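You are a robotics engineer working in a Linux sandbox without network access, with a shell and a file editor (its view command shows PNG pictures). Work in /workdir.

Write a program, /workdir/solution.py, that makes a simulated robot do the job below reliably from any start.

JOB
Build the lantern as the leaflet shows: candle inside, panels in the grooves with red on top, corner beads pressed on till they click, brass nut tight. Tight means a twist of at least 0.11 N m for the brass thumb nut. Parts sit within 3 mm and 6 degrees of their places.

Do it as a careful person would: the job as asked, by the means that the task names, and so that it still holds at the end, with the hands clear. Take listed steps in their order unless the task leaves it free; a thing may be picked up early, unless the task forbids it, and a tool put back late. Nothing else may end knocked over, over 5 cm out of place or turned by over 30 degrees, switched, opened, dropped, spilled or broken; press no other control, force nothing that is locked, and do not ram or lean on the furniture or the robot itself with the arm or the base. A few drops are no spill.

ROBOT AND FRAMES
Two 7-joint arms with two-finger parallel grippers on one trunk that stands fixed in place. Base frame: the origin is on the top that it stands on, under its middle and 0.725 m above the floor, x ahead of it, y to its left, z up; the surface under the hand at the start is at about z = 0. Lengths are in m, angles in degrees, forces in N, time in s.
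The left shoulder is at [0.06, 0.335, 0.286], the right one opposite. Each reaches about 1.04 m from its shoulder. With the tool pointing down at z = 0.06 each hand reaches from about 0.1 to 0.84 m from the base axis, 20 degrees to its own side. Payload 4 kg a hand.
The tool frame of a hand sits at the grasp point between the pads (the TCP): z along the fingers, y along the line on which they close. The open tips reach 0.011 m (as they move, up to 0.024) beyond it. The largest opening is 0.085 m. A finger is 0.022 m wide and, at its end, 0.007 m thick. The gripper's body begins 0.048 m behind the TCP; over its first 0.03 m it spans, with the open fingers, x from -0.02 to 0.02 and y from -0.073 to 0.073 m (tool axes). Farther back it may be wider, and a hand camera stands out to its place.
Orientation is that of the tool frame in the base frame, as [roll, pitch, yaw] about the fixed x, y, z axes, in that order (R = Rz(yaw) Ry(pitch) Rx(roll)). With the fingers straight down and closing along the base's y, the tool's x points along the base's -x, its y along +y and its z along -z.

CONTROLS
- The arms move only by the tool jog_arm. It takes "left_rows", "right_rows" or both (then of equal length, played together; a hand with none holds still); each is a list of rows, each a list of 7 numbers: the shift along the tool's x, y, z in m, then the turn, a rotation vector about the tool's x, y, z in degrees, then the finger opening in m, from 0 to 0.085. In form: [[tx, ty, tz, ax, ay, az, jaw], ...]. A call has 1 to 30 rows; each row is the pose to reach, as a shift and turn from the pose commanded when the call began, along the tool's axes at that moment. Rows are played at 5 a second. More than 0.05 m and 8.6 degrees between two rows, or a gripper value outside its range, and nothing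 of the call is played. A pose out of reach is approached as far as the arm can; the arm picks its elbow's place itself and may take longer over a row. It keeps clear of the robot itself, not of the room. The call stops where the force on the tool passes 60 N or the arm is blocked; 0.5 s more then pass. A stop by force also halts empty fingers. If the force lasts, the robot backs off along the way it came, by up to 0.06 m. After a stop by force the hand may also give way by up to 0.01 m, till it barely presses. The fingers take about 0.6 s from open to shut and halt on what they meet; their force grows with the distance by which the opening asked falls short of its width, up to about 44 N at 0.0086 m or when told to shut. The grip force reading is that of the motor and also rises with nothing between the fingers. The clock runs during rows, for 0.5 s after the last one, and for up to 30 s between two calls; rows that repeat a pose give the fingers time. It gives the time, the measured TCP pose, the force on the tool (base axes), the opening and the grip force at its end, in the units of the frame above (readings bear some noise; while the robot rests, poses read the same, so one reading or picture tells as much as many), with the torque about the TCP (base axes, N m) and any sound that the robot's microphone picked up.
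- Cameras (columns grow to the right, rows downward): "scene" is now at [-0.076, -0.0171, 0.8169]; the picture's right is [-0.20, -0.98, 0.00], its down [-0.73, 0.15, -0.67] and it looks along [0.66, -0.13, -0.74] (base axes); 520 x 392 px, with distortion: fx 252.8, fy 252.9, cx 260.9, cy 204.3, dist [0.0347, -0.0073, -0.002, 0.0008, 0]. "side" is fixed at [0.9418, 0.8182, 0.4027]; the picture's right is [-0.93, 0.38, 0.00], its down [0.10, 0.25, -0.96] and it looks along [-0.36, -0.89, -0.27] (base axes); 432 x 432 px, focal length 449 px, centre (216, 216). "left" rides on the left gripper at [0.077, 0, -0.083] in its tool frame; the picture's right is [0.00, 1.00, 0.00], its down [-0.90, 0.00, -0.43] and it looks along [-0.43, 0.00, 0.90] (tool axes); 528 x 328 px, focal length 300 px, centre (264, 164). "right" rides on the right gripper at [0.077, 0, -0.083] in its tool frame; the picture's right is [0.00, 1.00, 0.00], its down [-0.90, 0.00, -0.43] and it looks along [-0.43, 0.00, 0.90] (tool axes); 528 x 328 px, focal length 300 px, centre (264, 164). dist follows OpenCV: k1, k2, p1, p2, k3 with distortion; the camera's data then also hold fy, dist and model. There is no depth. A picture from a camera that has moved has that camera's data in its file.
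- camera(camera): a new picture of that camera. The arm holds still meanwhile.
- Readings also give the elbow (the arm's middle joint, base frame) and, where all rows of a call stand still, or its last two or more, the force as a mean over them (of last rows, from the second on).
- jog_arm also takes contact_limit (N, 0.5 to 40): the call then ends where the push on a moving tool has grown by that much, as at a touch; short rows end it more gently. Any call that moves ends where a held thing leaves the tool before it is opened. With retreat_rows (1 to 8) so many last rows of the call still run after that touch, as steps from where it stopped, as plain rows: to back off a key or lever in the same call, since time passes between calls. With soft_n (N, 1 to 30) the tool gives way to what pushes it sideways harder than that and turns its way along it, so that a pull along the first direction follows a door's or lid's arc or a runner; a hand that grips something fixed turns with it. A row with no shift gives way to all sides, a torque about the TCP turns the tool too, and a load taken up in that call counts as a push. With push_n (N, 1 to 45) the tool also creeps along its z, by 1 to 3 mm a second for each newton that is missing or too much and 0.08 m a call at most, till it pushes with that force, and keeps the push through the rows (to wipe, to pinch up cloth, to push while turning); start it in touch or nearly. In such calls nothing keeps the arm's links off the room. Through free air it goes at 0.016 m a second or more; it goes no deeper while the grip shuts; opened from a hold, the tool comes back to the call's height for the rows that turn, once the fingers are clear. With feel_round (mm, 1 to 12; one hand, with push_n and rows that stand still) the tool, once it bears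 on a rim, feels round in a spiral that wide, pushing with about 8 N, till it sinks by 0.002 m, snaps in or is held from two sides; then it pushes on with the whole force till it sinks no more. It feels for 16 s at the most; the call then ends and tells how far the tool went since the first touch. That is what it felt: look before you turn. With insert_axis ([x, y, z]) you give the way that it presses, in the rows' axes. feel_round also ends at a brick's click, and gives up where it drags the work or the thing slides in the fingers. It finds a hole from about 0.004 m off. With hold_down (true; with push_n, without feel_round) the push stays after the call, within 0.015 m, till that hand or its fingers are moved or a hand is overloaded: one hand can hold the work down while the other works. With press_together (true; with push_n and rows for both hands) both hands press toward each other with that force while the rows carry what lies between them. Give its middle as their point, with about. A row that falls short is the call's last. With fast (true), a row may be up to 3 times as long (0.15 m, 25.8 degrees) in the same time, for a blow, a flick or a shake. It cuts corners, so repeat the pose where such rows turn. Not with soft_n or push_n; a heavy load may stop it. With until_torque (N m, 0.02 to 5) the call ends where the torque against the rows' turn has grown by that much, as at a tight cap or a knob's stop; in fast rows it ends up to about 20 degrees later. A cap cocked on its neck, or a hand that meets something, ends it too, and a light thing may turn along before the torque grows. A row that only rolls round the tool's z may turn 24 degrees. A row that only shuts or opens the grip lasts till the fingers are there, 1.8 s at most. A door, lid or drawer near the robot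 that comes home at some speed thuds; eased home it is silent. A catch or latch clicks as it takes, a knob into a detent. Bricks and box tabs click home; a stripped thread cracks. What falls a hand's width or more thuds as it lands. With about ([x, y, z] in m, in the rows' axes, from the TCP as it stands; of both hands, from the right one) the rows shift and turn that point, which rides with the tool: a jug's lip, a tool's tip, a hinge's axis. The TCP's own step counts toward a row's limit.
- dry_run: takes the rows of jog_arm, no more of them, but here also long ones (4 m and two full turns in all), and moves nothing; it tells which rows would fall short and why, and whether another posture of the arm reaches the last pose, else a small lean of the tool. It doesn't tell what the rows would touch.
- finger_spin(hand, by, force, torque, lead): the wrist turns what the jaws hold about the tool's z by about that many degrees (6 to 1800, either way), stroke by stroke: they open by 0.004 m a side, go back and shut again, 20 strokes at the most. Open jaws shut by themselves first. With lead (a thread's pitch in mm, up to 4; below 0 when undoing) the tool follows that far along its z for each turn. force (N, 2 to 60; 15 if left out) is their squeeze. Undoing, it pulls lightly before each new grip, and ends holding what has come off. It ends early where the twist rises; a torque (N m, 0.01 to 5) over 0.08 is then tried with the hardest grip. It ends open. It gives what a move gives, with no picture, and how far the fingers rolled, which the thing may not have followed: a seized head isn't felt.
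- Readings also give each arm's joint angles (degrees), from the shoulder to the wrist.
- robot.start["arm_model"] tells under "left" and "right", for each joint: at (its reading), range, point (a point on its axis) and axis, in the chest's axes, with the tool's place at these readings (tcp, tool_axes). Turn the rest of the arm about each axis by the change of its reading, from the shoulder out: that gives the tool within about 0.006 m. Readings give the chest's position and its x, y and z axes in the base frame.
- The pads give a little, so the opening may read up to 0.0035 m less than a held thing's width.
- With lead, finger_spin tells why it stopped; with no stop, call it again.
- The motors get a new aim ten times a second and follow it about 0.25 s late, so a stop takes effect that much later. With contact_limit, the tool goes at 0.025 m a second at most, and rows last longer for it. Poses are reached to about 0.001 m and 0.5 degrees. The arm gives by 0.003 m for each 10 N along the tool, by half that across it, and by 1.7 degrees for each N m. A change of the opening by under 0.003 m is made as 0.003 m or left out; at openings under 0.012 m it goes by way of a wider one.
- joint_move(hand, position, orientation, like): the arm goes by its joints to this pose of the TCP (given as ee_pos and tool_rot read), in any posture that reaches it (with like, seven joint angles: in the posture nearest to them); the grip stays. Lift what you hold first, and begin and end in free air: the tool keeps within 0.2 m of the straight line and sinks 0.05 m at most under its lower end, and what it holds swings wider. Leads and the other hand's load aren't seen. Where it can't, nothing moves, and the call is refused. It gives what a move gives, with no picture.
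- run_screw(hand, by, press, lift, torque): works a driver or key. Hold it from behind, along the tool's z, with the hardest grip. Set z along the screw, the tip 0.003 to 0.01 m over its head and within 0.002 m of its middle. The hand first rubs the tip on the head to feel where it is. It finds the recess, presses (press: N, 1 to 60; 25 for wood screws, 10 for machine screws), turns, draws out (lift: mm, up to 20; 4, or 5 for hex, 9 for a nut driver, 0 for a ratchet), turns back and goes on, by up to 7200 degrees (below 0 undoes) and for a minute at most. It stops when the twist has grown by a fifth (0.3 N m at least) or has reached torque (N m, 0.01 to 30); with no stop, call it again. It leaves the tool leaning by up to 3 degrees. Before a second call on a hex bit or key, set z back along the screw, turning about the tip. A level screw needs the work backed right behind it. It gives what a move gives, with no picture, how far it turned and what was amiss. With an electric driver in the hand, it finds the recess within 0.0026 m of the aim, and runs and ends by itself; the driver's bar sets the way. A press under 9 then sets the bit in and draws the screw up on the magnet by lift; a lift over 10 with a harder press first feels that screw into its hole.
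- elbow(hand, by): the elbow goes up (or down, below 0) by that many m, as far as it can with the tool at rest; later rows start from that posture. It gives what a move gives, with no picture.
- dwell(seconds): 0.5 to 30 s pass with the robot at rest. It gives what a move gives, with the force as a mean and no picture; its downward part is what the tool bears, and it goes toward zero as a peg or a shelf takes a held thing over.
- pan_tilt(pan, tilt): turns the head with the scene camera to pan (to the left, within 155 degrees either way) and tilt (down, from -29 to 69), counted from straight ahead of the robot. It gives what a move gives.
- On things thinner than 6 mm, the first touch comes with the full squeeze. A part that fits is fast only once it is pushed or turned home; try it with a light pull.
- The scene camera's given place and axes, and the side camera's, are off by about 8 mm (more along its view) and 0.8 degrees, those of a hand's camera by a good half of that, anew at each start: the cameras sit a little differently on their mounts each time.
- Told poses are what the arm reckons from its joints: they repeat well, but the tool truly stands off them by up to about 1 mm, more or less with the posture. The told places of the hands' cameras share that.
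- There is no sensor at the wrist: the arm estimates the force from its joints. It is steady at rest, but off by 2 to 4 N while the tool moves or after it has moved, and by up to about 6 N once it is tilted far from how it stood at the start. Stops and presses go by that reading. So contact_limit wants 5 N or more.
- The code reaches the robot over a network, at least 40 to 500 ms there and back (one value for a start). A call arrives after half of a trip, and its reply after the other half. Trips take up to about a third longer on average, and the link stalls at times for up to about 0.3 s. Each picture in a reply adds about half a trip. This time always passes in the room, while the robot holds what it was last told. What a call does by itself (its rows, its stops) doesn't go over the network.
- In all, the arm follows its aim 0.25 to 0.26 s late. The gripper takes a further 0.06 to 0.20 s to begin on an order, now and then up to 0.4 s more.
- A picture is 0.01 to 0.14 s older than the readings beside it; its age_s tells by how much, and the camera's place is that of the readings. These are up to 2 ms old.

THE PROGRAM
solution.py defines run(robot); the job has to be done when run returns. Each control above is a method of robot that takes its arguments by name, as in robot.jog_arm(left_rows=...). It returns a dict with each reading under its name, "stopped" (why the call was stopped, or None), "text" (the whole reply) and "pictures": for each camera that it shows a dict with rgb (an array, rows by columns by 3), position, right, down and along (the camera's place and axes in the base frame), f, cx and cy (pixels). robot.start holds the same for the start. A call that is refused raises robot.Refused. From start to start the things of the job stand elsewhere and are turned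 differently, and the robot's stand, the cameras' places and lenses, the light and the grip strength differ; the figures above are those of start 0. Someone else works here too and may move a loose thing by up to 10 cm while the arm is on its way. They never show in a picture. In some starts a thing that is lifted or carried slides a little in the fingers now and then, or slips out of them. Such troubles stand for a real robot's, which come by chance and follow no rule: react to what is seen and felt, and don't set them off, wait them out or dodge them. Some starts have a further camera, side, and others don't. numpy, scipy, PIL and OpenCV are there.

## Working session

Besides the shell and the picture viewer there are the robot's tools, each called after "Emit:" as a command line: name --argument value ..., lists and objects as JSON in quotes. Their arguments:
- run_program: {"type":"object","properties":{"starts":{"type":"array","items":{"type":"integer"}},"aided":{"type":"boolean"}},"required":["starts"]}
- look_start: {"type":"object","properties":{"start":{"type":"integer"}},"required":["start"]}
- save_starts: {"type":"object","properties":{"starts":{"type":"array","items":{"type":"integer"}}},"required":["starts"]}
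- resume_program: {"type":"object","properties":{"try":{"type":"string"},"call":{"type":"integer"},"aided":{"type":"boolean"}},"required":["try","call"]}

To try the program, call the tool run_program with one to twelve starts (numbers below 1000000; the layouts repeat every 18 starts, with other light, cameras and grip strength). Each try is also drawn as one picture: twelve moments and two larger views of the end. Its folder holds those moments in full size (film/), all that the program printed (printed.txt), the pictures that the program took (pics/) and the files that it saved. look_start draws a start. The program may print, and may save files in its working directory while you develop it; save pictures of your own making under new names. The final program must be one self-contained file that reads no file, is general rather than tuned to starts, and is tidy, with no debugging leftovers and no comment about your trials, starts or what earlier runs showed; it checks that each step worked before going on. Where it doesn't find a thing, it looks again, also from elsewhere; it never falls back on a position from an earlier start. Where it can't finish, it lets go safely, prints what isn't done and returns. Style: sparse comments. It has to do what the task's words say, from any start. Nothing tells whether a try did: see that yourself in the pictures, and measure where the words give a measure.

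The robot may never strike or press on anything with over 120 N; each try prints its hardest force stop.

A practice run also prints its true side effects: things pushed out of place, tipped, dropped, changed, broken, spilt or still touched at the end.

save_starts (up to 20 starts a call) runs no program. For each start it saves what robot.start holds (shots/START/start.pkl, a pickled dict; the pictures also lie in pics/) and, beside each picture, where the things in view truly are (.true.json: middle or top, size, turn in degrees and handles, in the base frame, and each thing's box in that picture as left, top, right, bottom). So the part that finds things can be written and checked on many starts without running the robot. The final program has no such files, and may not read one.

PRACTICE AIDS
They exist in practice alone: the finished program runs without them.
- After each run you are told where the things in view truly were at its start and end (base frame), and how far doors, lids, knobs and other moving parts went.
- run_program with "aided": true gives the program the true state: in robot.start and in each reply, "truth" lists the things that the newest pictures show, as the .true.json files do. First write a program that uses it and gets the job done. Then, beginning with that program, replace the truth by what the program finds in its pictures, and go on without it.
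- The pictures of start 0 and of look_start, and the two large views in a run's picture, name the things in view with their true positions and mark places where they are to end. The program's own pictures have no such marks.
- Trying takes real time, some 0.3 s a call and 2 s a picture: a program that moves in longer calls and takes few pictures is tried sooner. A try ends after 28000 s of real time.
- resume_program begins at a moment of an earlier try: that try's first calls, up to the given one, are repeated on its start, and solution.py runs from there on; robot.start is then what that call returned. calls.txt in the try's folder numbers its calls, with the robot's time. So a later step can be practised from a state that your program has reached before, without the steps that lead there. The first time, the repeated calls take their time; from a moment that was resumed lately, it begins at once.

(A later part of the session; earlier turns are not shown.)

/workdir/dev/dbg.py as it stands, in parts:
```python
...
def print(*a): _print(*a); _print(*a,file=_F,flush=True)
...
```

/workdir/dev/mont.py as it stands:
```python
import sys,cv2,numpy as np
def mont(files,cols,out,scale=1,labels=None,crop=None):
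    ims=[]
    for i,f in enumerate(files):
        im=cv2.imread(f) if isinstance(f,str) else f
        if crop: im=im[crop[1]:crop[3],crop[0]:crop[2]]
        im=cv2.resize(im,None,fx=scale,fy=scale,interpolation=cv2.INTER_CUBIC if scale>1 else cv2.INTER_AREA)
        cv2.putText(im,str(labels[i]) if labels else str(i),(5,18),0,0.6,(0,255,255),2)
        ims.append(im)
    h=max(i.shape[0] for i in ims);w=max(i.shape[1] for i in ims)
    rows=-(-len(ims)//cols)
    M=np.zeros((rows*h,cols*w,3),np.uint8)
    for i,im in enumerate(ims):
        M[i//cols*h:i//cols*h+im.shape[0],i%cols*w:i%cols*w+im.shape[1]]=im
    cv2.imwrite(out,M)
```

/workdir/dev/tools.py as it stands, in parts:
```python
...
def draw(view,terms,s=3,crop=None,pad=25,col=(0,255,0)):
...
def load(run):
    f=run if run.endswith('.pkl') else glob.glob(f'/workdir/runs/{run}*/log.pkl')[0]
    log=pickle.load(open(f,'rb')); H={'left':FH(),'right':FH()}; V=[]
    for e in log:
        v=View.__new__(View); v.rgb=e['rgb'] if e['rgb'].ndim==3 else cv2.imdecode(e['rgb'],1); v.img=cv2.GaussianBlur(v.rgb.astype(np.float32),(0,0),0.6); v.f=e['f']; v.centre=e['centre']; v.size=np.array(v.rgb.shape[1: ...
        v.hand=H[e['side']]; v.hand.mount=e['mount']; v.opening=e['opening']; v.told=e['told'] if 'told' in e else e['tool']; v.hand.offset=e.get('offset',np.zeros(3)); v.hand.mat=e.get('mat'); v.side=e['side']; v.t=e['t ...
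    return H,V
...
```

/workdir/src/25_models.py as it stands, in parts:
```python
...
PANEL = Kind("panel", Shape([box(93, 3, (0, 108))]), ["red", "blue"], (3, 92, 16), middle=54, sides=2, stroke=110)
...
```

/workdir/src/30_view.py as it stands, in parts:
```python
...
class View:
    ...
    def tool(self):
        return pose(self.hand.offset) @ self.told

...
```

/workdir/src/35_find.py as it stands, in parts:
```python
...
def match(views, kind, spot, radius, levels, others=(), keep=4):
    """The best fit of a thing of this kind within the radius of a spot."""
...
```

```bash
cd /workdir; grep -v '^  \.' runs/016_start41/trace.txt | cut -c1-170 | grep -v seen | head -120
```

```text
#23 v9 cal right 0.878 7 [549.6  14.4  24.6] 0.174 [-5.5  1.6 -2.8 -0.7  4.4  6.3] [0.2 0.5 0.9] [0.6 0.5 0.2 1.8 2.4 5.  0.1 0.1 0.2 5.3]
#44 v19 cal left 0.865 7 [550.2  14.5  25.2] -0.168 [  4.2   2.4  -3.1  -0.5 -14.    0.4] [-0.  -0.4 -0.3] [0.6 0.5 0.2 1.7 2.2 5.3 0.1 0.1 0.2 5.5]
#54 v22 move bead right True False 0.3
#57 v23 load bead 0.0 [-0.4 -0.   0.  -0.  -0.  -0.1 -0. ] [0.65, 0.65, 0.64, 0.02, 0.04, 0.64] 22
#65 v25 placed bead [ 0.   0.5 -1.7] [ 0.   0.5 -1.7] 0.0
#75 v28 move candle left True True 0.1
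#78 v29 load candle 0.003 [-2.9 -0.1  0.  -0.   0.2 -0.2 -0. ] [0.53, 0.55, 0.3, 0.27, 0.27, 0.53] 100
#80 v29 left candle 0.632
#86 v31 placed candle [-0.1  0.3  0.3] [-0.1  0.3  0.3] 0.0
#95 v34 move post left True True 0.1
#98 v35 load post 0.0 [ 0.7  0.   0.1  0.  -0.7  1.3  0.2] [0.61, 0.61, 0.48, 0.46, 0.42, 0.54] 130
#100 v35 left post 0.291
#106 v37 placed post [ 0.1 -0.2  0.1] [ 0.1 -0.1  0.1] 0.528
#118 v40 move post left True True 0.2
#121 v41 load post 0.0 [-0.6  0.1  0.  -0.  -0.6  3.5  0.1] [0.53, 0.4, 0.44, 0.42, 0.37, 0.53] 128
#125 v41 left post 0.019
#131 v43 placed post [-0.  -0.4  0.1] [ 0.1 -0.1  0.1] 0.272
#140 v46 move post left True True 0.2
#143 v47 load post 0.0 [ 0.5  0.1  0.1  0.  -0.8  2.   0.1] [0.72, 0.71, 0.61, 0.6, 0.51, 0.62] 127
#146 v47 left post 0.286
#152 v49 placed post [ 0.1 -0.1  0.3] [0.2 0.2 0.3] 0.366
#161 v52 move post left True True 0.0
#164 v53 load post 0.003 [ 2.   0.   0.1  0.  -0.3  1.3  0.1] [0.6, 0.73, 0.73, 0.57, 0.58, 0.6] 127
#167 v53 left post 0.422
#173 v55 placed post [ 0.1 -0.1  0.1] [0.1 0.  0.1] 0.512
#182 v58 move panel left True True 0.0
#185 v59 load panel 0.003 [  1.2  -0.1   0.1   0.    0.3 -10.    0.4] [0.85, 0.88, 0.88, 0.86, 0.84, 0.8] 69
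#191 v59 left panel -1.88
#197 v61 placed panel [0.4 1.4 0.2] [ 0.3 -0.   0.2] 0.874
#206 v64 move panel left True True 0.2
#209 v65 load panel 0.0 [ 2.2 -0.1  0.1  0.   0.1 -6.6  0.5] [0.91, 0.91, 0.9, 0.89, 0.86, 0.88] 69
#214 v65 left panel -1.272
#220 v67 placed panel [-2.  -0.3 -0.2] [ 0.2 -0.3 -0.2] 1.449
#229 v70 move panel left True True 0.0
#232 v71 load panel 0.0 [ 3.  -0.   0.1  0.   0.1 -1.2  0.3] [0.89, 0.9, 0.89, 0.89, 0.82, 0.85] 69
#236 v71 left panel -0.258
#242 v73 placed panel [ 1.3  0.  -0.5] [ 0.4 -0.3 -0.5] 0.675
#251 v76 move panel left True True 0.0
#254 v77 load panel 0.012 [-0.5 -0.1  0.  -0.  -0.5 -0.4  0.1] [0.62, 0.62, 0.65, 0.66, 0.7, 0.61] 61
#257 v77 left panel 1000.0
#259 v78 load panel 0.003 [-1.3 -0.  -0.1 -0.   0.2  6.9 -0.2] [0.8, 0.81, 0.79, 0.74, 0.68, 0.71] 60
#263 v78 left panel 1000.0
#265 v79 load panel 0.009 [ 0.4 -0.   0.   0.   0.6  0.3  0.3] [0.68, 0.73, 0.77, 0.81, 0.81, 0.61] 59
#271 v79 left panel 5.798
#273 v80 load panel -0.003 [-1.  -0.1 -0.  -0.  -0.4 -6.9 -0.3] [0.82, 0.77, 0.83, 0.85, 0.85, 0.85] 60
#279 v80 left panel 9.272
#281 v81 load panel 0.0 [-0.  -0.  -0.   0.   1.  -5.9  0.1] [0.74, 0.75, 0.76, 0.72, 0.68, 0.71] 60
#284 v81 left panel 1000.0
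#286 v82 load panel 0.0 [-0.1  0.1 -0.  -0.   0.3  2.2  0. ] [0.4, 0.41, 0.42, 0.41, 0.38, 0.39] 61
#289 v82 left panel 1000.0
the panel does not go into its place; trying again
#294 v83 load panel -0.003 [-0.3 -0.1 -0.  -0.   0.8 -9.9  0.2] [0.6, 0.5, 0.5, 0.47, 0.54, 0.63] 61
#313 v86 move panel left True True 3.0
#316 v87 load panel 0.003 [ 1.3 -0.1  0.1  0.   0.1 -7.4  0.3] [0.87, 0.89, 0.88, 0.88, 0.87, 0.8] 69
#321 v87 left panel 1.279
#327 v89 placed panel [ 0.2 -2.5  0.2] [ 0.3 -0.6  0.2] 1.186
#339 v92 move top frame right True True 0.0
#342 v93 load top frame 0.0 [ 0.3  0.1  0.3 -0.  -1.7  0.5  0.2] [0.78, 0.78, 0.69, 0.36, 0.36, 0.78] 428
#346 v93 left top frame -0.065
#352 v95 placed top frame [0.3 0.8 0. ] [0.3 0.8 0. ] 0.317
#363 v98 move bead right True True 1.5
#366 v99 load bead 0.0 [-1.6 -0.1  0.  -0.  -0.  -0.2 -0. ] [0.59, 0.55, 0.47, 0.09, 0.05, 0.6] 20
#369 v99 left bead 1.43
#384 v101 placed bead [ 0.2  0.1 -0.4] [ 0.2  0.1 -0.4] 0.0
#394 v104 move bead right True True 4.3
#397 v105 load bead 0.0 [-0.9 -0.1  0.  -0.  -0.  -0.3  0. ] [0.42, 0.4, 0.05, 0.08, 0.18, 0.4] 25
#402 v105 left bead 1.981
#415 v107 placed bead [-0.2 -0.1 -0. ] [-0.2 -0.1 -0. ] 0.0
#426 v110 move bead right False False 17.4
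#429 v111 load bead 0.003 [-2.1  0.5  0.   0.  -0.   0.9 -0. ] [0.74, 0.76, 0.76, 0.68, 0.53, 0.7] 27
the right arm did not get there (stopped in row 13 (right hand): the arm was blocked (upper arm on something outside); the commanded pose is now the measured one); trying
#450 v116 move bead right False False 10.6
the bead left the fingers; trying again
#463 v119 move bead right True True 0.9
#466 v120 load bead 0.0 [-0.2 -0.1  0.  -0.  -0.  -0.2  0. ] [0.65, 0.65, 0.63, 0.03, 0.03, 0.62] 22
#468 v120 left bead 1.148
#480 v122 placed bead [0.3 0.5 0.2] [0.3 0.5 0.2] 0.0
the right arm did not get there (out of reach); trying again
#492 v125 move bead right True True 0.9
#495 v126 load bead 0.0 [-0.8 -0.1  0.  -0.  -0.  -0.2 -0. ] [0.71, 0.72, 0.72, 0.04, 0.03, 0.7] 22
#500 v126 left bead 1.425
#512 v128 placed bead [0.6 0.1 0.5] [0.6 0.1 0.5] 0.0
#524 v131 move roof right True True 0.1
#527 v132 load roof 0.0 [ 0.5  0.3  0.1  0.  -0.8 -4.2 -0.2] [0.68, 0.67, 0.67, 0.6, 0.33, 0.68] 223
#529 v132 left roof 0.605
#535 v134 placed roof [-0.5  0.1  0.8] [-0.5  0.3  0.8] 0.45
the right arm did not get there (stopped in row 11 (right hand): the arm was blocked (upper arm on something outside); the commanded pose is now the measured one); trying
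the right arm did not get there (stopped in row 1 (right hand): the arm was blocked (upper arm on something outside); the commanded pose is now the measured one); trying 
the right arm did not get there (out of reach); trying again
the right arm did not get there (out of reach); trying again
the right arm did not get there (out of reach); trying again
the right arm did not get there (stopped in row 3 (right hand): the arm was blocked (upper arm on something outside); the commanded pose is now the measured one); trying 
the right arm did not get there (stopped in row 3 (right hand): the arm was blocked (upper arm on something outside); the commanded pose is now the measured one); trying 
the right arm did not get there (out of reach); trying again
the right arm did not get there (stopped in row 3 (right hand): the arm was blocked (upper arm on something outside); the commanded pose is now the measured one); trying 
the right arm did not get there (out of reach); trying again
the right arm did not get there (stopped in row 3 (right hand): the arm was blocked (upper arm on something outside); the commanded pose is now the measured one); trying 
the right arm did not get there (stopped in row 2 (right hand): the arm was blocked (upper arm on something outside); the commanded pose is now the measured one); trying 
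the right arm did not get there (out of reach); trying again
the right arm did not get there (stopped in row 2 (right hand): the arm was blocked (upper arm on something outside); the commanded pose is now the measured one); trying 
the nut could not be put in its place
the right arm did not get there (out of reach)
not done: nut
```

View /workdir/runs/016_start41/film.png

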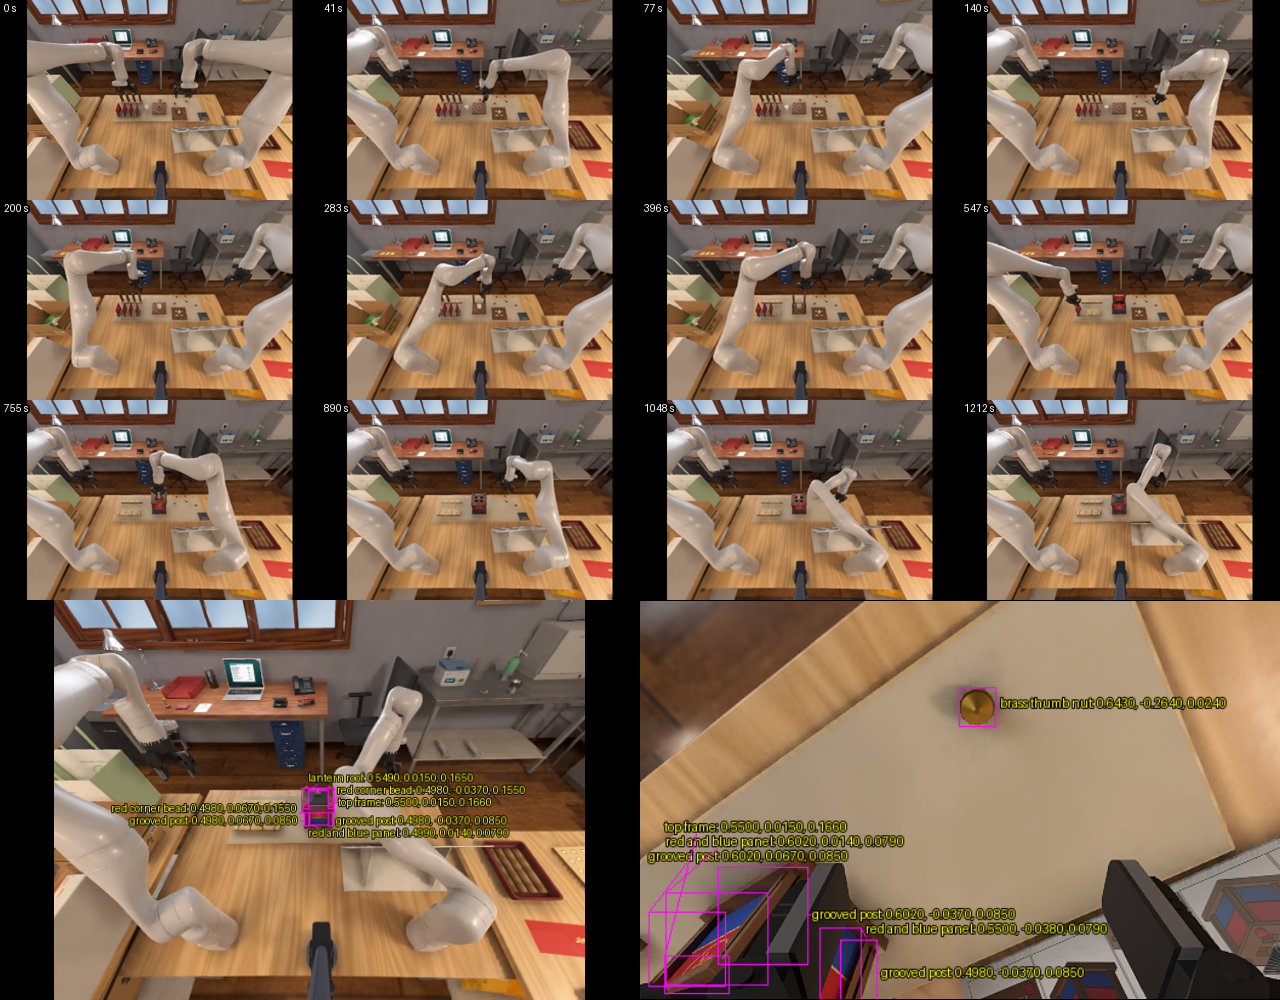

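```bash
cd /workdir; awk '/^  \.41[6-9] /,/^  \.49[0-3] /' runs/016_start41/trace.txt | head -90 | cut -c1-230; echo; awk '/^  \.53[0-3] /,/^  \.54[4-6] /' runs/016_start41/trace.txt | cut -c1-230
```

```text
  .416 9 t890.4 r at [711.4,-256.2,95.1] [179.7,-0.1,-44.9] F[0.4,-0.1,-1.6] o85.2 j[3,72,-53] sw-4 ez0.51  
  .418 11 t894.3 r at [711.3,-267.4,95.7] [179.7,0.0,45.2] F[-0.4,-1.3,-1.4] o85.2 j[21,72,30] sw-21 ez0.50  
#419 v109 seen bead 0.77 [ 716.1 -261.6   10.3] 134.179 [0.82, 0.83]
  .420 6 t901.6 r at [721.4,-261.6,59.3] [179.9,-0.9,0.6] F[-0.6,0.4,0.5] o34.5 j[12,67,-11] sw-13 ez0.48  
#421 v110 seen bead 0.75 [ 716.2 -261.6   10.9] 134.442 [0.81, 0.82, 0.72]
  .422 7 t904.8 r at [721.3,-261.7,34.0] [179.9,-0.9,0.8] F[-0.4,-2.0,-0.4] o34.5 j[12,65,-11] sw-13 ez0.47  {'contact_limit': 7}
  .423 1 t906.0 r at [721.1,-261.8,30.8] [179.9,-0.9,0.8] F[0.3,-1.0,0.1] o34.5 j[12,64,-11] sw-13 ez0.47  
  .424 1 t907.1 r at [721.3,-261.7,31.3] [179.9,-0.9,0.8] F[0.3,-1.1,0.1] o34.5 j[12,64,-11] sw-13 ez0.47  
  .425 1 t908.3 r at [720.0,-261.6,30.5] [179.9,-0.9,0.8] F[0.4,-0.6,-0.4] o34.5 j[12,64,-11] sw-13 ez0.47  
  .426 1 t909.7 r at [719.5,-261.5,30.0] [179.9,-0.9,0.8] F[0.8,0.3,-0.5] o19.2 j[12,64,-11] sw-13 ez0.47  
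#426 v110 move bead right False False 17.4
  .427 3 t911.2 r at [719.7,-260.6,58.5] [179.9,-0.9,0.8] F[0.7,-0.8,-0.4] o19.2 j[12,67,-11] sw-12 ez0.48  
  .428 18 t915.9 r at [543.9,-216.0,58.4] [-179.7,-45.4,-59.8] F[3.7,-0.1,0.7] o19.2 j[31,40,-123] sw25 ez0.53  
#429 v111 load bead 0.003 [-2.1  0.5  0.   0.  -0.   0.9 -0. ] [0.74, 0.76, 0.76, 0.68, 0.53, 0.7] 27
  .430 1 t917.9 r at [543.9,-216.1,51.4] [-179.9,-45.3,-59.7] F[2.6,-1.3,0.2] o19.2 j[32,40,-125] sw24 ez0.52  
  .431 8 t920.4 r at [543.7,-216.6,35.5] [-179.9,-45.3,-59.6] F[3.5,-1.1,0.9] o19.2 j[32,38,-126] sw25 ez0.51  {'contact_limit': 6.5}
  .432 2 t922.1 r at [543.7,-216.5,35.8] [-179.9,-45.3,-59.7] F[3.5,-1.1,1.0] o34.5 j[32,38,-126] sw25 ez0.51  
  .433 2 t923.4 r at [543.7,-216.0,63.7] [-179.8,-45.2,-59.7] F[2.5,0.3,-0.6] o34.5 j[32,41,-124] sw24 ez0.53  
  .434 23 t929.3 r at [547.0,-234.2,100.4] [179.7,0.0,75.8] F[0.4,-0.2,-1.6] o84.9 j[51,65,24] sw-46 ez0.54  
  .436 11 t933.1 r at [496.4,-212.8,249.2] [179.9,0.1,165.6] F[-1.2,-4.1,-1.7] o84.9 j[52,91,105] sw-65 ez0.55  
#437 v113 seen bead 0.77 [ 549.3 -226.3   18.4] 88.63 [0.85, 0.84]
  .438 13 t939.1 r at [561.5,-245.1,77.3] [179.0,-42.3,121.1] F[0.5,-0.1,-0.1] o33.6 j[34,83,98] sw-74 ez0.35 ['the right upper arm leant on something,up to 61 N','hardest press of base,trunk or arm so far: 61 N','stops so far: 1'
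the right arm did not get there (stopped in row 13 (right hand): the arm was blocked (upper arm on something outside); the commanded pose is now the measured one); trying again
  .439 2 t941.0 r at [561.6,-245.6,77.4] [179.0,-42.3,121.2] F[0.4,-0.2,0.0] o45.6 j[34,84,98] sw-74 ez0.35 ['the right upper arm leant on something,up to 8 N','hardest press of base,trunk or arm so far: 61 N','stops so far: 1'] 
  .440 4 t942.7 r at [561.6,-245.2,128.1] [179.0,-42.3,121.1] F[1.0,-0.6,0.3] o45.6 j[31,87,96] sw-74 ez0.38 ['the right upper arm leant on something,up to 7 N','hardest press of base,trunk or arm so far: 61 N','stops so far: 1'] 
  .441 22 t948.2 r at [541.8,-224.0,101.5] [179.9,0.0,-15.0] F[0.6,-0.9,0.3] o85.2 j[17,50,-42] sw-14 ez0.61 ['hardest press of base,trunk or arm so far: 61 N','stops so far: 1'] 
  .443 11 t952.3 r at [551.7,-218.4,101.8] [179.8,0.1,-104.8] F[-0.2,0.1,-0.9] o85.2 j[-3,50,-114] sw1 ez0.61 ['hardest press of base,trunk or arm so far: 61 N','stops so far: 1'] 
#444 v115 seen bead 0.76 [ 549.4 -226.2   18.2] 91.785 [0.79, 0.87]
  .445 26 t959.9 r at [556.3,-235.5,73.0] [-179.8,-41.4,61.8] F[-0.8,0.4,-1.4] o34.5 j[96,-52,-33] sw12 ez0.59 ['hardest press of base,trunk or arm so far: 61 N','stops so far: 1'] 
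  .446 9 t962.7 r at [557.9,-242.6,62.9] [-179.8,-55.8,119.8] F[-2.5,-0.2,-0.3] o34.5 j[133,-100,-31] sw11 ez0.43 ['hardest press of base,trunk or arm so far: 61 N','stops so far: 1'] 
#447 v116 seen bead 0.71 [ 549.8 -226.3   18.4] 91.552 [0.67, 0.81, 0.77]
  .448 7 t965.9 r at [558.4,-241.3,38.4] [-179.8,-55.9,119.6] F[-2.3,0.5,0.6] o34.5 j[132,-98,-30] sw11 ez0.41 ['hardest press of base,trunk or arm so far: 61 N','stops so far: 1'] {'contact_limit': 7}
  .449 1 t967.0 r at [558.9,-241.3,35.6] [-179.8,-55.8,119.7] F[-1.8,0.5,0.0] o34.5 j[132,-98,-30] sw11 ez0.41 ['hardest press of base,trunk or arm so far: 61 N','stops so far: 1'] 
  .450 1 t968.6 r at [558.9,-241.5,35.6] [-179.8,-55.8,119.7] F[-2.0,-0.5,-0.2] o19.2 j[132,-98,-30] sw11 ez0.41 ['hardest press of base,trunk or arm so far: 61 N','stops so far: 1'] 
#450 v116 move bead right False False 10.6
  .451 3 t970.2 r at [558.7,-241.7,63.7] [-179.8,-55.8,119.7] F[-3.0,0.5,-0.3] o19.2 j[132,-100,-31] sw11 ez0.43 ['hardest press of base,trunk or arm so far: 61 N','stops so far: 1'] 
  .452 30 t976.4 r at [555.5,-243.1,60.5] [-179.8,10.9,-22.0] F[-1.0,-0.1,0.4] o0.0 j[129,-77,-172] sw46 ez0.50 ['hardest press of base,trunk or arm so far: 61 N','stops so far: 1','stopped in row 26 (right hand): the held thing l
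the bead left the fingers; trying again
  .453 2 t978.2 r at [555.5,-243.2,60.3] [-179.7,10.9,-21.9] F[-1.0,-0.2,0.5] o12.0 j[129,-77,-172] sw46 ez0.50 ['hardest press of base,trunk or arm so far: 61 N','stops so far: 1'] 
  .454 4 t980.0 r at [555.8,-243.1,111.1] [-179.7,10.8,-21.9] F[-0.4,0.0,-1.1] o12.0 j[132,-82,-174] sw46 ez0.52 ['hardest press of base,trunk or arm so far: 61 N','stops so far: 1'] 
  .455 14 t984.0 r at [548.0,-234.1,101.3] [179.9,-0.3,74.6] F[-0.1,1.2,-1.1] o85.2 j[148,-55,-89] sw26 ez0.59 ['hardest press of base,trunk or arm so far: 61 N','stops so far: 1'] 
  .457 11 t987.9 r at [512.9,-216.5,213.0] [179.9,-0.1,164.6] F[0.3,0.0,0.3] o85.2 j[168,-65,-18] sw12 ez0.66 ['hardest press of base,trunk or arm so far: 61 N','stops so far: 1'] 
#458 v118 seen bead 0.81 [ 556.6 -242.2   18.1] 0.0 [0.94, 0.86]
  .459 20 t994.3 r at [556.1,-242.4,62.5] [-180.0,0.2,6.6] F[-0.9,0.5,-0.3] o34.5 j[130,-61,-143] sw42 ez0.53 ['hardest press of base,trunk or arm so far: 61 N','stops so far: 1'] 
#460 v119 seen bead 0.86 [ 556.6 -241.8   18.6] 0.0 [0.91, 0.88, 0.96]
  .461 7 t997.6 r at [556.1,-241.5,38.2] [-180.0,0.2,6.8] F[1.2,-0.8,0.8] o34.5 j[128,-58,-142] sw42 ez0.52 ['hardest press of base,trunk or arm so far: 61 N','stops so far: 1'] {'contact_limit': 7}
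  .462 1 t998.7 r at [556.2,-241.9,35.1] [-180.0,0.2,6.8] F[1.0,-1.5,0.6] o34.5 j[128,-58,-142] sw42 ez0.52 ['hardest press of base,trunk or arm so far: 61 N','stops so far: 1'] 
  .463 1 t1000.4 r at [556.3,-241.7,35.4] [-180.0,0.2,6.8] F[1.2,-1.3,0.6] o19.5 j[128,-58,-142] sw42 ez0.52 ['hardest press of base,trunk or arm so far: 61 N','stops so far: 1'] 
#463 v119 move bead right True True 0.9
  .464 3 t1002.0 r at [556.4,-241.5,64.3] [-180.0,0.1,6.8] F[0.3,-2.5,-0.4] o19.5 j[130,-61,-143] sw42 ez0.53 ['hardest press of base,trunk or arm so far: 61 N','stops so far: 1'] 
  .465 11 t1005.4 r at [497.5,-37.2,194.2] [180.0,0.2,29.8] F[0.4,0.0,-0.3] o19.5 j[142,-76,-154] sw40 ez0.58 ['hardest press of base,trunk or arm so far: 61 N','stops so far: 1'] 
#466 v120 load bead 0.0 [-0.2 -0.1  0.  -0.  -0.  -0.2  0. ] [0.65, 0.65, 0.63, 0.03, 0.03, 0.62] 22
  .467 1 t1007.4 r at [498.0,-37.8,186.5] [-180.0,0.2,29.7] F[0.5,0.0,-0.7] o19.5 j[141,-75,-154] sw41 ez0.58 ['hardest press of base,trunk or arm so far: 61 N','stops so far: 1'] 
  .468 17 t1011.8 r at [498.0,-37.2,172.3] [-180.0,0.1,29.8] F[0.6,-0.4,4.2] o19.5 j[140,-74,-153] sw41 ez0.57 ['hardest press of base,trunk or arm so far: 61 N','stops so far: 1'] {'contact_limit': 6.5}
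#468 v120 left bead 1.148
  .469 2 t1013.2 r at [498.1,-37.7,172.2] [-179.9,-0.1,29.8] F[0.5,0.5,7.5] o19.5 j[140,-73,-153] sw41 ez0.57 ['hardest press of base,trunk or arm so far: 61 N','stops so far: 1'] 
  .470 2 t1014.7 r at [498.2,-38.0,172.4] [-179.9,-0.2,29.8] F[0.4,0.6,9.1] o19.5 j[140,-73,-153] sw40 ez0.58 ['hardest press of base,trunk or arm so far: 61 N','stops so far: 1'] 
  .471 2 t1016.1 r at [497.7,-37.8,172.3] [180.0,-0.3,29.8] F[0.5,0.4,12.4] o19.5 j[140,-73,-153] sw40 ez0.58 ['hardest press of base,trunk or arm so far: 61 N','stops so far: 1'] 
  .472 1 t1017.3 r at [497.8,-37.8,172.3] [-179.9,-0.4,29.8] F[0.5,0.6,14.1] o19.5 j[140,-73,-153] sw41 ez0.58 ['hardest press of base,trunk or arm so far: 61 N','stops so far: 1'] 
  .473 1 t1018.5 r at [497.7,-37.8,171.0] [-179.9,-0.3,29.8] F[-0.7,0.6,15.8] o19.5 j[140,-73,-153] sw40 ez0.58 ['heard: snap','hardest press of base,trunk or arm so far: 61 N','stops so far: 1'] 
  .474 4 t1020.3 r at [497.9,-37.4,171.1] [-180.0,0.1,29.8] F[0.1,0.6,0.7] o19.5 j[140,-74,-153] sw41 ez0.57 ['hardest press of base,trunk or arm so far: 61 N','stops so far: 1'] 
  .475 2 t1021.9 r at [497.9,-37.4,171.0] [-180.0,0.1,29.8] F[0.1,0.8,0.2] o33.6 j[140,-74,-153] sw41 ez0.57 ['hardest press of base,trunk or arm so far: 61 N','stops so far: 1'] 
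  .476 2 t1023.5 r at [498.0,-37.6,200.6] [-180.0,0.1,29.8] F[-0.9,-0.4,-0.3] o33.6 j[142,-77,-154] sw41 ez0.58 ['hardest press of base,trunk or arm so far: 61 N','stops so far: 1'] 
  .477 6 t1026.0 r at [483.2,-33.9,219.0] [-179.8,0.0,-12.6] F[-0.6,0.6,-0.4] o85.2 j[102,-118,-175] sw104 ez0.39 ['hardest press of base,trunk or arm so far: 61 N','stops so far: 1'] 
  .479 11 t1029.9 r at [495.8,-53.2,218.8] [-179.9,-0.2,77.6] F[-0.4,0.6,0.6] o85.2 j[121,-96,-91] sw72 ez0.50 ['hardest press of base,trunk or arm so far: 61 N','stops so far: 1'] 
#480 v122 seen bead 0.81 [498.2 -37.1 155.1] 0.0 [0.91, 0.9]
#480 v122 placed bead [0.3 0.5 0.2] [0.3 0.5 0.2] 0.0
  .481 9 t1034.4 r at [589.1,-345.9,100.1] [-179.9,0.0,47.3] F[-1.5,-0.7,1.7] o85.2 j[113,-86,-83] sw72 ez0.44 ['hardest press of base,trunk or arm so far: 61 N','stops so far: 1'] 
the right arm did not get there (out of reach); trying again
  .482 2 t1036.6 r at [588.9,-347.1,100.0] [-179.8,0.0,47.2] F[-1.0,-0.1,2.0] o85.2 j[113,-86,-83] sw72 ez0.44 ['hardest press of base,trunk or arm so far: 61 N','stops so far: 1'] 
  .483 4 t1038.4 r at [588.8,-346.9,151.1] [-179.9,0.0,47.2] F[-0.9,-1.0,-1.3] o85.2 j[116,-90,-85] sw72 ez0.47 ['hardest press of base,trunk or arm so far: 61 N','stops so far: 1'] 
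  .484 2 t1040.0 r at [574.0,-352.1,101.4] [-179.8,0.0,45.0] F[-0.2,0.5,-0.6] o85.2 j[113,-85,-83] sw71 ez0.45 ['hardest press of base,trunk or arm so far: 61 N','stops so far: 1'] 
  .486 11 t1044.0 r at [573.7,-340.4,101.6] [-180.0,-0.2,-45.0] F[1.2,0.3,-0.3] o85.2 j[107,-93,-172] sw82 ez0.40 ['hardest press of base,trunk or arm so far: 61 N','stops so far: 1'] 
#487 v124 seen bead 0.82 [ 580.5 -345.5   18.7] 0.0 [0.91, 0.92]
  .488 6 t1047.6 r at [579.8,-346.5,63.6] [-180.0,-0.1,-1.1] F[-0.7,-1.7,0.6] o33.9 j[105,-88,-127] sw79 ez0.39 ['hardest press of base,trunk or arm so far: 61 N','stops so far: 1'] 
#489 v125 seen bead 0.85 [ 580.4 -345.5   19. ] 0.0 [0.91, 0.9, 0.95]
  .490 7 t1050.7 r at [580.3,-346.1,39.3] [-180.0,-0.1,-1.1] F[1.6,-1.2,-0.4] o33.9 j[103,-86,-127] sw78 ez0.38 ['the right upper arm leant on something,up to 5 N','hardest press of base,trunk or arm so far: 61 N','stops so far: 1

  .530 2 t1124.6 r at [549.5,13.7,191.7] [-180.0,-0.6,90.0] F[0.0,-2.1,-0.2] o44.1 j[116,-97,-91] sw72 ez0.47 ['hardest press of base,trunk or arm so far: 61 N','stops so far: 1'] 
  .531 2 t1126.0 r at [548.8,12.7,219.2] [-180.0,-0.6,90.0] F[-1.7,0.3,-2.2] o44.1 j[118,-99,-92] sw71 ez0.48 ['hardest press of base,trunk or arm so far: 61 N','stops so far: 1'] 
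  .532 6 t1128.2 r at [537.9,2.7,233.6] [-180.0,-0.4,45.1] F[0.6,-0.3,0.3] o85.2 j[115,-103,-134] sw77 ez0.48 ['hardest press of base,trunk or arm so far: 61 N','stops so far: 1'] 
  .534 11 t1132.2 r at [560.5,3.5,233.6] [179.8,-0.1,135.1] F[-1.0,-0.4,0.0] o85.2 j[122,-98,-49] sw66 ez0.50 ['hardest press of base,trunk or arm so far: 61 N','stops so far: 1'] 
#535 v134 seen roof 0.71 [549.4  14.6 160.7] 0.45 [0.68, 0.76]
#535 v134 placed roof [-0.5  0.1  0.8] [-0.5  0.3  0.8] 0.45
  .536 11 t1136.5 r at [632.6,-277.7,85.2] [-179.8,-0.2,54.5] F[0.7,-0.1,0.1] o85.2 j[110,-88,-88] sw73 ez0.41 ['hardest press of base,trunk or arm so far: 61 N','stops so far: 1'] 
  .538 11 t1142.0 r at [627.4,-251.3,110.6] [-178.3,-1.0,-33.2] F[-1.3,0.2,-0.6] o85.2 j[97,-101,-175] sw92 ez0.36 ['the right upper arm leant on something,up to 73 N','hardest press of base,trunk or arm so far: 72 N','stops so fa
the right arm did not get there (stopped in row 11 (right hand): the arm was blocked (upper arm on something outside); the commanded pose is now the measured one); trying again
  .539 2 t1143.4 r at [627.5,-251.0,111.5] [-178.3,-1.0,-33.2] F[-1.7,0.1,-1.1] o85.2 j[97,-101,-175] sw92 ez0.36 ['the right upper arm leant on something,up to 14 N','hardest press of base,trunk or arm so far: 72 N','stops so far
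  .540 4 t1145.2 r at [626.3,-250.1,159.2] [-178.6,-0.9,-32.6] F[0.1,-1.2,-1.0] o85.2 j[96,-109,-175] sw98 ez0.37 ['the right upper arm leant on something,up to 20 N','hardest press of base,trunk or arm so far: 72 N','stops so far
  .541 2 t1146.5 r at [627.1,-248.2,164.2] [-178.0,-1.2,-33.0] F[-1.2,-0.6,-0.4] o85.2 j[93,-112,-176] sw102 ez0.36 ['right hand out of reach,approached as far as the arm can: row 1 (row 1: joint 6,7 at its end (1 is at the should
the right arm did not get there (stopped in row 1 (right hand): the arm was blocked (upper arm on something outside); the commanded pose is now the measured one); trying again
  .542 2 t1147.9 r at [627.5,-247.6,166.2] [-177.8,-1.3,-33.0] F[-1.4,-0.9,-0.7] o85.2 j[93,-112,-176] sw103 ez0.36 ['the right upper arm leant on something,up to 32 N','hardest press of base,trunk or arm so far: 72 N','stops so f
  .543 4 t1149.2 r at [627.4,-244.9,176.0] [-177.1,-1.7,-32.8] F[-1.0,0.1,0.1] o85.2 j[91,-114,-176] sw106 ez0.35 ['right hand out of reach,approached as far as the arm can: row 2 (row 2: joint 6,7 at its end (1 is at the shoulder
  .544 3 t1150.4 r at [626.9,-245.1,164.9] [-177.6,-1.5,-32.7] F[-0.9,-1.6,-0.6] o85.2 j[94,-110,-175] sw101 ez0.36 ['right hand out of reach,approached as far as the arm can: row 1 (row 1: joint 7 at its end (1 is at the shoulder
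```

```bash
cd /workdir; for r in 016_start37 016_start41 016_start42 016_start47; do python3 - $r <<'E'
import sys,re
o=[]
for l in open(f'runs/{sys.argv[1]}/trace.txt'):
    m=re.match(r'  \.(\d+) .* ([lr]) at .* sw(-?\d+) ez([\d.]+)',l)
    if m: o.append((int(m[1]),m[2],int(m[3]),float(m[4])))
print(sys.argv[1]); print(' '.join(f"{n}{s}:{sw}/{ez:.2f}" for n,s,sw,ez in o[::14])); print('min ez',min(o,key=lambda x:x[3]),'max sw',max(o,key=lambda x:abs(x[2])))
E
done
```

```text
016_start37
1l:3/0.68 25l:2/0.69 52r:-16/0.47 71l:8/0.46 90l:-33/0.47 108r:-13/0.55 128l:19/0.56 145l:5/0.57 165l:20/0.59 182l:7/0.52 199l:7/0.52 218l:5/0.59 238l:5/0.58 254l:6/0.62 271l:5/0.64 291l:7/0.56 311l:24/0.57 330l:2/0.66 350l:1/0.64 368r:-16/0.64 385r:-9/0.58 405r:-11/0.56 420r:-7/0.56 439r:-10/0.55 458r:-14/0.48 473r:-15/0.62 493r:-20/0.58 507r:-27/0.58 527r:-13/0.58 547r:-4/0.52 565r:-21/0.56 582r:-2/0.59 597r:3/0.60
min ez (97, 'l', 9, 0.41) max sw (20, 'r', -39, 0.55)
016_start41
1l:4/0.68 25l:2/0.69 52r:-10/0.45 71l:16/0.60 91l:29/0.57 111l:30/0.57 127l:19/0.52 147l:16/0.58 167l:16/0.61 187l:20/0.59 206l:14/0.64 225l:14/0.65 243l:22/0.64 262l:19/0.61 278l:19/0.59 295l:-8/0.65 312l:13/0.64 329r:1/0.63 347r:-8/0.58 367r:-18/0.55 381r:-12/0.55 401r:-7/0.56 418r:-21/0.50 436r:-65/0.55 454r:46/0.52 472r:41/0.58 491r:78/0.38 506r:76/0.45 525r:75/0.44 543r:106/0.35 557r:103/0.36 571r:102/0.35
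min ez (438, 'r', -74, 0.35) max sw (546, 'r', 108, 0.36)
016_start42
1l:-2/0.68 25l:-2/0.69 52l:3/0.54 72l:17/0.55 89l:2/0.53 109l:0/0.52 127l:-1/0.53 144l:-10/0.58 163l:19/0.58 181l:11/0.53 201l:-5/0.59 217l:-5/0.59 236r:-38/0.53 254r:-27/0.61 270r:-26/0.59 286r:-60/0.47 304l:-5/0.65 321r:-25/0.50 339r:-43/0.56 355r:-42/0.56 371r:-40/0.52 387r:-28/0.50 405l:13/0.57 424l:-10/0.64 442l:-17/0.65 459l:-15/0.57 478r:-19/0.61 498r:-31/0.51 513r:-28/0.57 533r:-19/0.58 547r:-18/0.59 564r:-18/0.59 578r:-20/0.58 598r:-14/0.65 612r:-14/0.64 629r:-20/0.64 643r:-23/0.65 663r:-24/0.60 680r:1/0.63 697r:-25/0.62 717r:-20/0.61 731r:-3/0.62
min ez (139, 'l', 32, 0.46) max sw (286, 'r', -60, 0.47)
016_start47
1l:-3/0.68 25l:-3/0.69 52l:8/0.58 72l:17/0.57 89l:10/0.58 109l:5/0.52 130l:19/0.57 146l:-5/0.60 166l:10/0.63 186l:4/0.56 206l:18/0.56 225l:14/0.63 245l:-2/0.64 264r:-14/0.63 283r:-34/0.50 300r:-26/0.54 319r:-20/0.43 334r:-19/0.56 354r:-23/0.61 373r:-18/0.51 388r:-34/0.57 408r:-20/0.58 428r:-15/0.54 446r:12/0.45 463r:9/0.55 478r:-4/0.59 493r:-13/0.60
min ez (439, 'r', -46, 0.36) max sw (20, 'r', -50, 0.53)
```

```bash
cd /workdir/dev; awk '/^  \.24[89] /,/^  \.29[0-1] /' ../runs/016_start41/trace.txt | cut -c1-200; python3 - <<'E'
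from tools import *
H,V=load('016_start41')
ims=[]
for k in (59,71,77,78,79,80):
    v=V[k]; held=v.e['held'][1]
    ims.append(draw(v,[(PANEL.shape,v.tool@held)],s=2,crop=(150,0,380,328)))
cv2.imwrite('../v/p.png',np.vstack([np.hstack(ims[:3]),np.hstack(ims[3:])]))
E
```

```text
  .249 11 t542.8 l at [495.8,379.8,111.3] [-178.6,0.0,-0.2] F[-2.5,1.8,2.8] o17.1 j[20,47,-13] sw15 ez0.64  {'contact_limit': 7}
  .250 1 t544.0 l at [495.4,379.6,108.0] [-178.6,0.1,-0.2] F[-2.4,0.7,0.7] o17.1 j[21,46,-13] sw15 ez0.63  
  .251 1 t545.5 l at [495.7,380.0,108.4] [-178.5,0.0,-0.1] F[-2.2,1.5,0.7] o2.7 j[21,46,-13] sw15 ez0.63  
#251 v76 move panel left True True 0.0
  .252 3 t547.1 l at [495.5,379.7,136.2] [-178.6,0.0,-0.2] F[-1.5,1.3,-1.9] o2.7 j[19,50,-11] sw14 ez0.65  
  .253 13 t551.0 l at [550.1,65.8,244.7] [179.7,0.0,-0.1] F[-1.6,1.4,1.2] o2.7 j[18,79,-41] sw21 ez0.61  
#254 v77 load panel 0.012 [-0.5 -0.1  0.  -0.  -0.5 -0.4  0.1] [0.62, 0.62, 0.65, 0.66, 0.7, 0.61] 61
  .255 1 t553.0 l at [544.4,66.7,251.4] [179.9,-4.0,0.0] F[-1.4,1.4,-1.5] o2.7 j[20,74,-43] sw20 ez0.63  
  .256 27 t559.4 l at [550.3,66.3,235.3] [179.9,0.0,0.0] F[-2.4,1.7,1.2] o2.7 j[19,78,-41] sw21 ez0.61  {'contact_limit': 6.5}
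  .257 24 t565.3 l at [549.6,66.1,152.2] [179.9,0.0,0.0] F[-2.6,0.6,2.8] o2.7 j[20,65,-42] sw20 ez0.59 ['stopped in row 24 (left hand): touch'] {'contact_limit': 8}
#257 v77 left panel 1000.0
  .258 11 t568.5 l at [550.4,66.3,256.8] [179.9,-0.1,0.0] F[-2.6,2.1,-0.7] o2.7 j[17,81,-40] sw20 ez0.62  
#259 v78 load panel 0.003 [-1.3 -0.  -0.1 -0.   0.2  6.9 -0.2] [0.8, 0.81, 0.79, 0.74, 0.68, 0.71] 60
  .260 1 t570.6 l at [544.9,66.9,253.1] [180.0,-3.6,0.1] F[-1.7,2.3,-1.8] o2.7 j[18,75,-42] sw18 ez0.63  
  .261 1 t571.9 l at [543.7,66.4,253.5] [-180.0,-3.5,0.0] F[-3.1,1.7,-0.8] o2.7 j[18,75,-42] sw18 ez0.63  
  .262 27 t578.2 l at [550.4,66.3,237.6] [-180.0,0.3,0.0] F[-1.3,0.4,0.3] o2.7 j[17,78,-40] sw19 ez0.61  {'contact_limit': 6.5}
  .263 24 t584.2 l at [549.8,65.4,152.2] [-180.0,0.3,0.0] F[-2.0,1.3,2.2] o2.7 j[20,66,-42] sw20 ez0.59 ['stopped in row 24 (left hand): touch'] {'contact_limit': 8}
#263 v78 left panel 1000.0
  .264 11 t587.3 l at [550.7,66.8,258.0] [-179.6,0.7,-0.1] F[-0.6,1.9,-1.4] o2.7 j[17,82,-39] sw19 ez0.61  
#265 v79 load panel 0.009 [ 0.4 -0.   0.   0.   0.6  0.3  0.3] [0.68, 0.73, 0.77, 0.81, 0.81, 0.61] 59
  .266 1 t589.2 l at [545.0,66.9,262.9] [-179.9,-3.7,0.0] F[-0.7,0.7,0.1] o2.7 j[18,76,-41] sw18 ez0.63  
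  .267 1 t590.4 l at [544.9,67.0,262.6] [-179.9,-3.5,0.0] F[-1.7,0.7,0.4] o2.7 j[18,76,-41] sw18 ez0.63  
  .268 1 t591.5 l at [544.9,65.9,262.8] [-179.9,-3.5,0.0] F[-2.5,1.0,0.6] o2.7 j[18,77,-41] sw18 ez0.63  
  .269 28 t598.1 l at [551.9,66.1,246.5] [-179.9,0.8,-0.1] F[-2.6,1.0,0.2] o2.7 j[16,80,-39] sw19 ez0.61  {'contact_limit': 6.5}
  .270 24 t604.0 l at [551.5,66.4,152.9] [-179.9,0.7,0.0] F[-2.4,0.3,1.1] o2.7 j[19,67,-41] sw19 ez0.59  {'contact_limit': 8}
  .271 8 t606.2 l at [551.3,65.9,152.6] [-179.9,0.7,0.0] F[-2.9,1.2,2.1] o2.7 j[19,66,-42] sw19 ez0.59 ['stopped in row 6 (left hand): touch'] {'contact_limit': 6.5}
#271 v79 left panel 5.798
  .272 12 t609.5 l at [550.9,66.5,267.9] [180.0,0.2,-0.1] F[-1.7,1.4,-1.2] o2.7 j[16,83,-38] sw19 ez0.62  
#273 v80 load panel -0.003 [-1.  -0.1 -0.  -0.  -0.4 -6.9 -0.3] [0.82, 0.77, 0.83, 0.85, 0.85, 0.85] 60
  .274 1 t611.8 l at [542.0,67.2,258.6] [-179.9,-4.0,0.0] F[-2.2,1.0,0.5] o2.7 j[18,75,-41] sw17 ez0.63  
  .275 1 t613.1 l at [541.3,67.1,258.3] [-179.9,-3.9,-0.1] F[-2.5,1.2,1.2] o2.7 j[18,75,-41] sw17 ez0.63  
  .276 1 t614.2 l at [542.3,66.0,259.1] [-179.8,-3.9,-0.1] F[-4.5,1.5,0.3] o2.7 j[18,75,-41] sw17 ez0.63  
  .277 27 t620.6 l at [549.3,66.4,242.8] [-179.9,0.0,0.0] F[-3.2,0.9,2.0] o2.7 j[16,78,-39] sw19 ez0.61  {'contact_limit': 6.5}
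  .278 24 t626.4 l at [549.1,65.4,152.0] [-179.9,-0.1,-0.1] F[-1.8,2.6,6.9] o2.7 j[19,65,-42] sw19 ez0.59  {'contact_limit': 8}
  .279 8 t628.6 l at [549.2,65.2,152.1] [-180.0,0.0,-0.1] F[-1.7,1.2,3.0] o2.7 j[19,65,-42] sw19 ez0.59 ['stopped in row 6 (left hand): touch'] {'contact_limit': 6.5}
#279 v80 left panel 9.272
  .280 12 t631.9 l at [548.6,67.0,263.8] [-179.9,-0.1,0.0] F[-3.2,1.5,-4.3] o2.7 j[16,81,-39] sw18 ez0.62  
#281 v81 load panel 0.0 [-0.  -0.  -0.   0.   1.  -5.9  0.1] [0.74, 0.75, 0.76, 0.72, 0.68, 0.71] 60
  .282 1 t634.1 l at [543.3,68.4,258.7] [-179.9,-4.3,0.0] F[-1.7,-0.1,1.0] o2.7 j[17,74,-41] sw17 ez0.63  
  .283 1 t635.3 l at [543.1,67.5,258.7] [-179.9,-4.3,-0.1] F[-1.7,1.2,1.4] o2.7 j[17,74,-41] sw17 ez0.63  
  .284 27 t638.0 l at [543.2,66.7,257.8] [-180.0,-5.1,-0.1] F[-1.4,2.3,1.7] o2.7 j[18,73,-41] sw16 ez0.64 ['stopped in row 9 (left hand): touch'] {'contact_limit': 6.5}
#284 v81 left panel 1000.0
  .285 1 t639.2 l at [550.1,67.7,264.2] [-180.0,-0.1,0.0] F[-3.2,1.8,-0.6] o2.7 j[15,81,-38] sw18 ez0.62  
#286 v82 load panel 0.0 [-0.1  0.1 -0.  -0.   0.3  2.2  0. ] [0.4, 0.41, 0.42, 0.41, 0.38, 0.39] 61
  .287 1 t641.1 l at [543.8,65.0,259.4] [-179.9,-4.3,-0.1] F[-1.4,0.5,-0.6] o2.7 j[17,75,-41] sw16 ez0.63  
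  .288 1 t642.3 l at [543.7,65.1,258.4] [-180.0,-4.2,-0.1] F[-1.7,0.8,0.1] o2.7 j[17,74,-41] sw16 ez0.63  
  .289 27 t644.5 l at [543.9,64.4,258.4] [180.0,-4.4,-0.1] F[-1.4,0.4,1.7] o2.7 j[17,74,-41] sw16 ez0.63 ['stopped in row 6 (left hand): touch'] {'contact_limit': 6.5}
#289 v82 left panel 1000.0
  .290 1 t645.7 l at [549.7,65.8,262.6] [179.9,0.1,-0.1] F[-3.3,0.8,-0.6] o2.7 j[15,81,-38] sw18 ez0.62  
```

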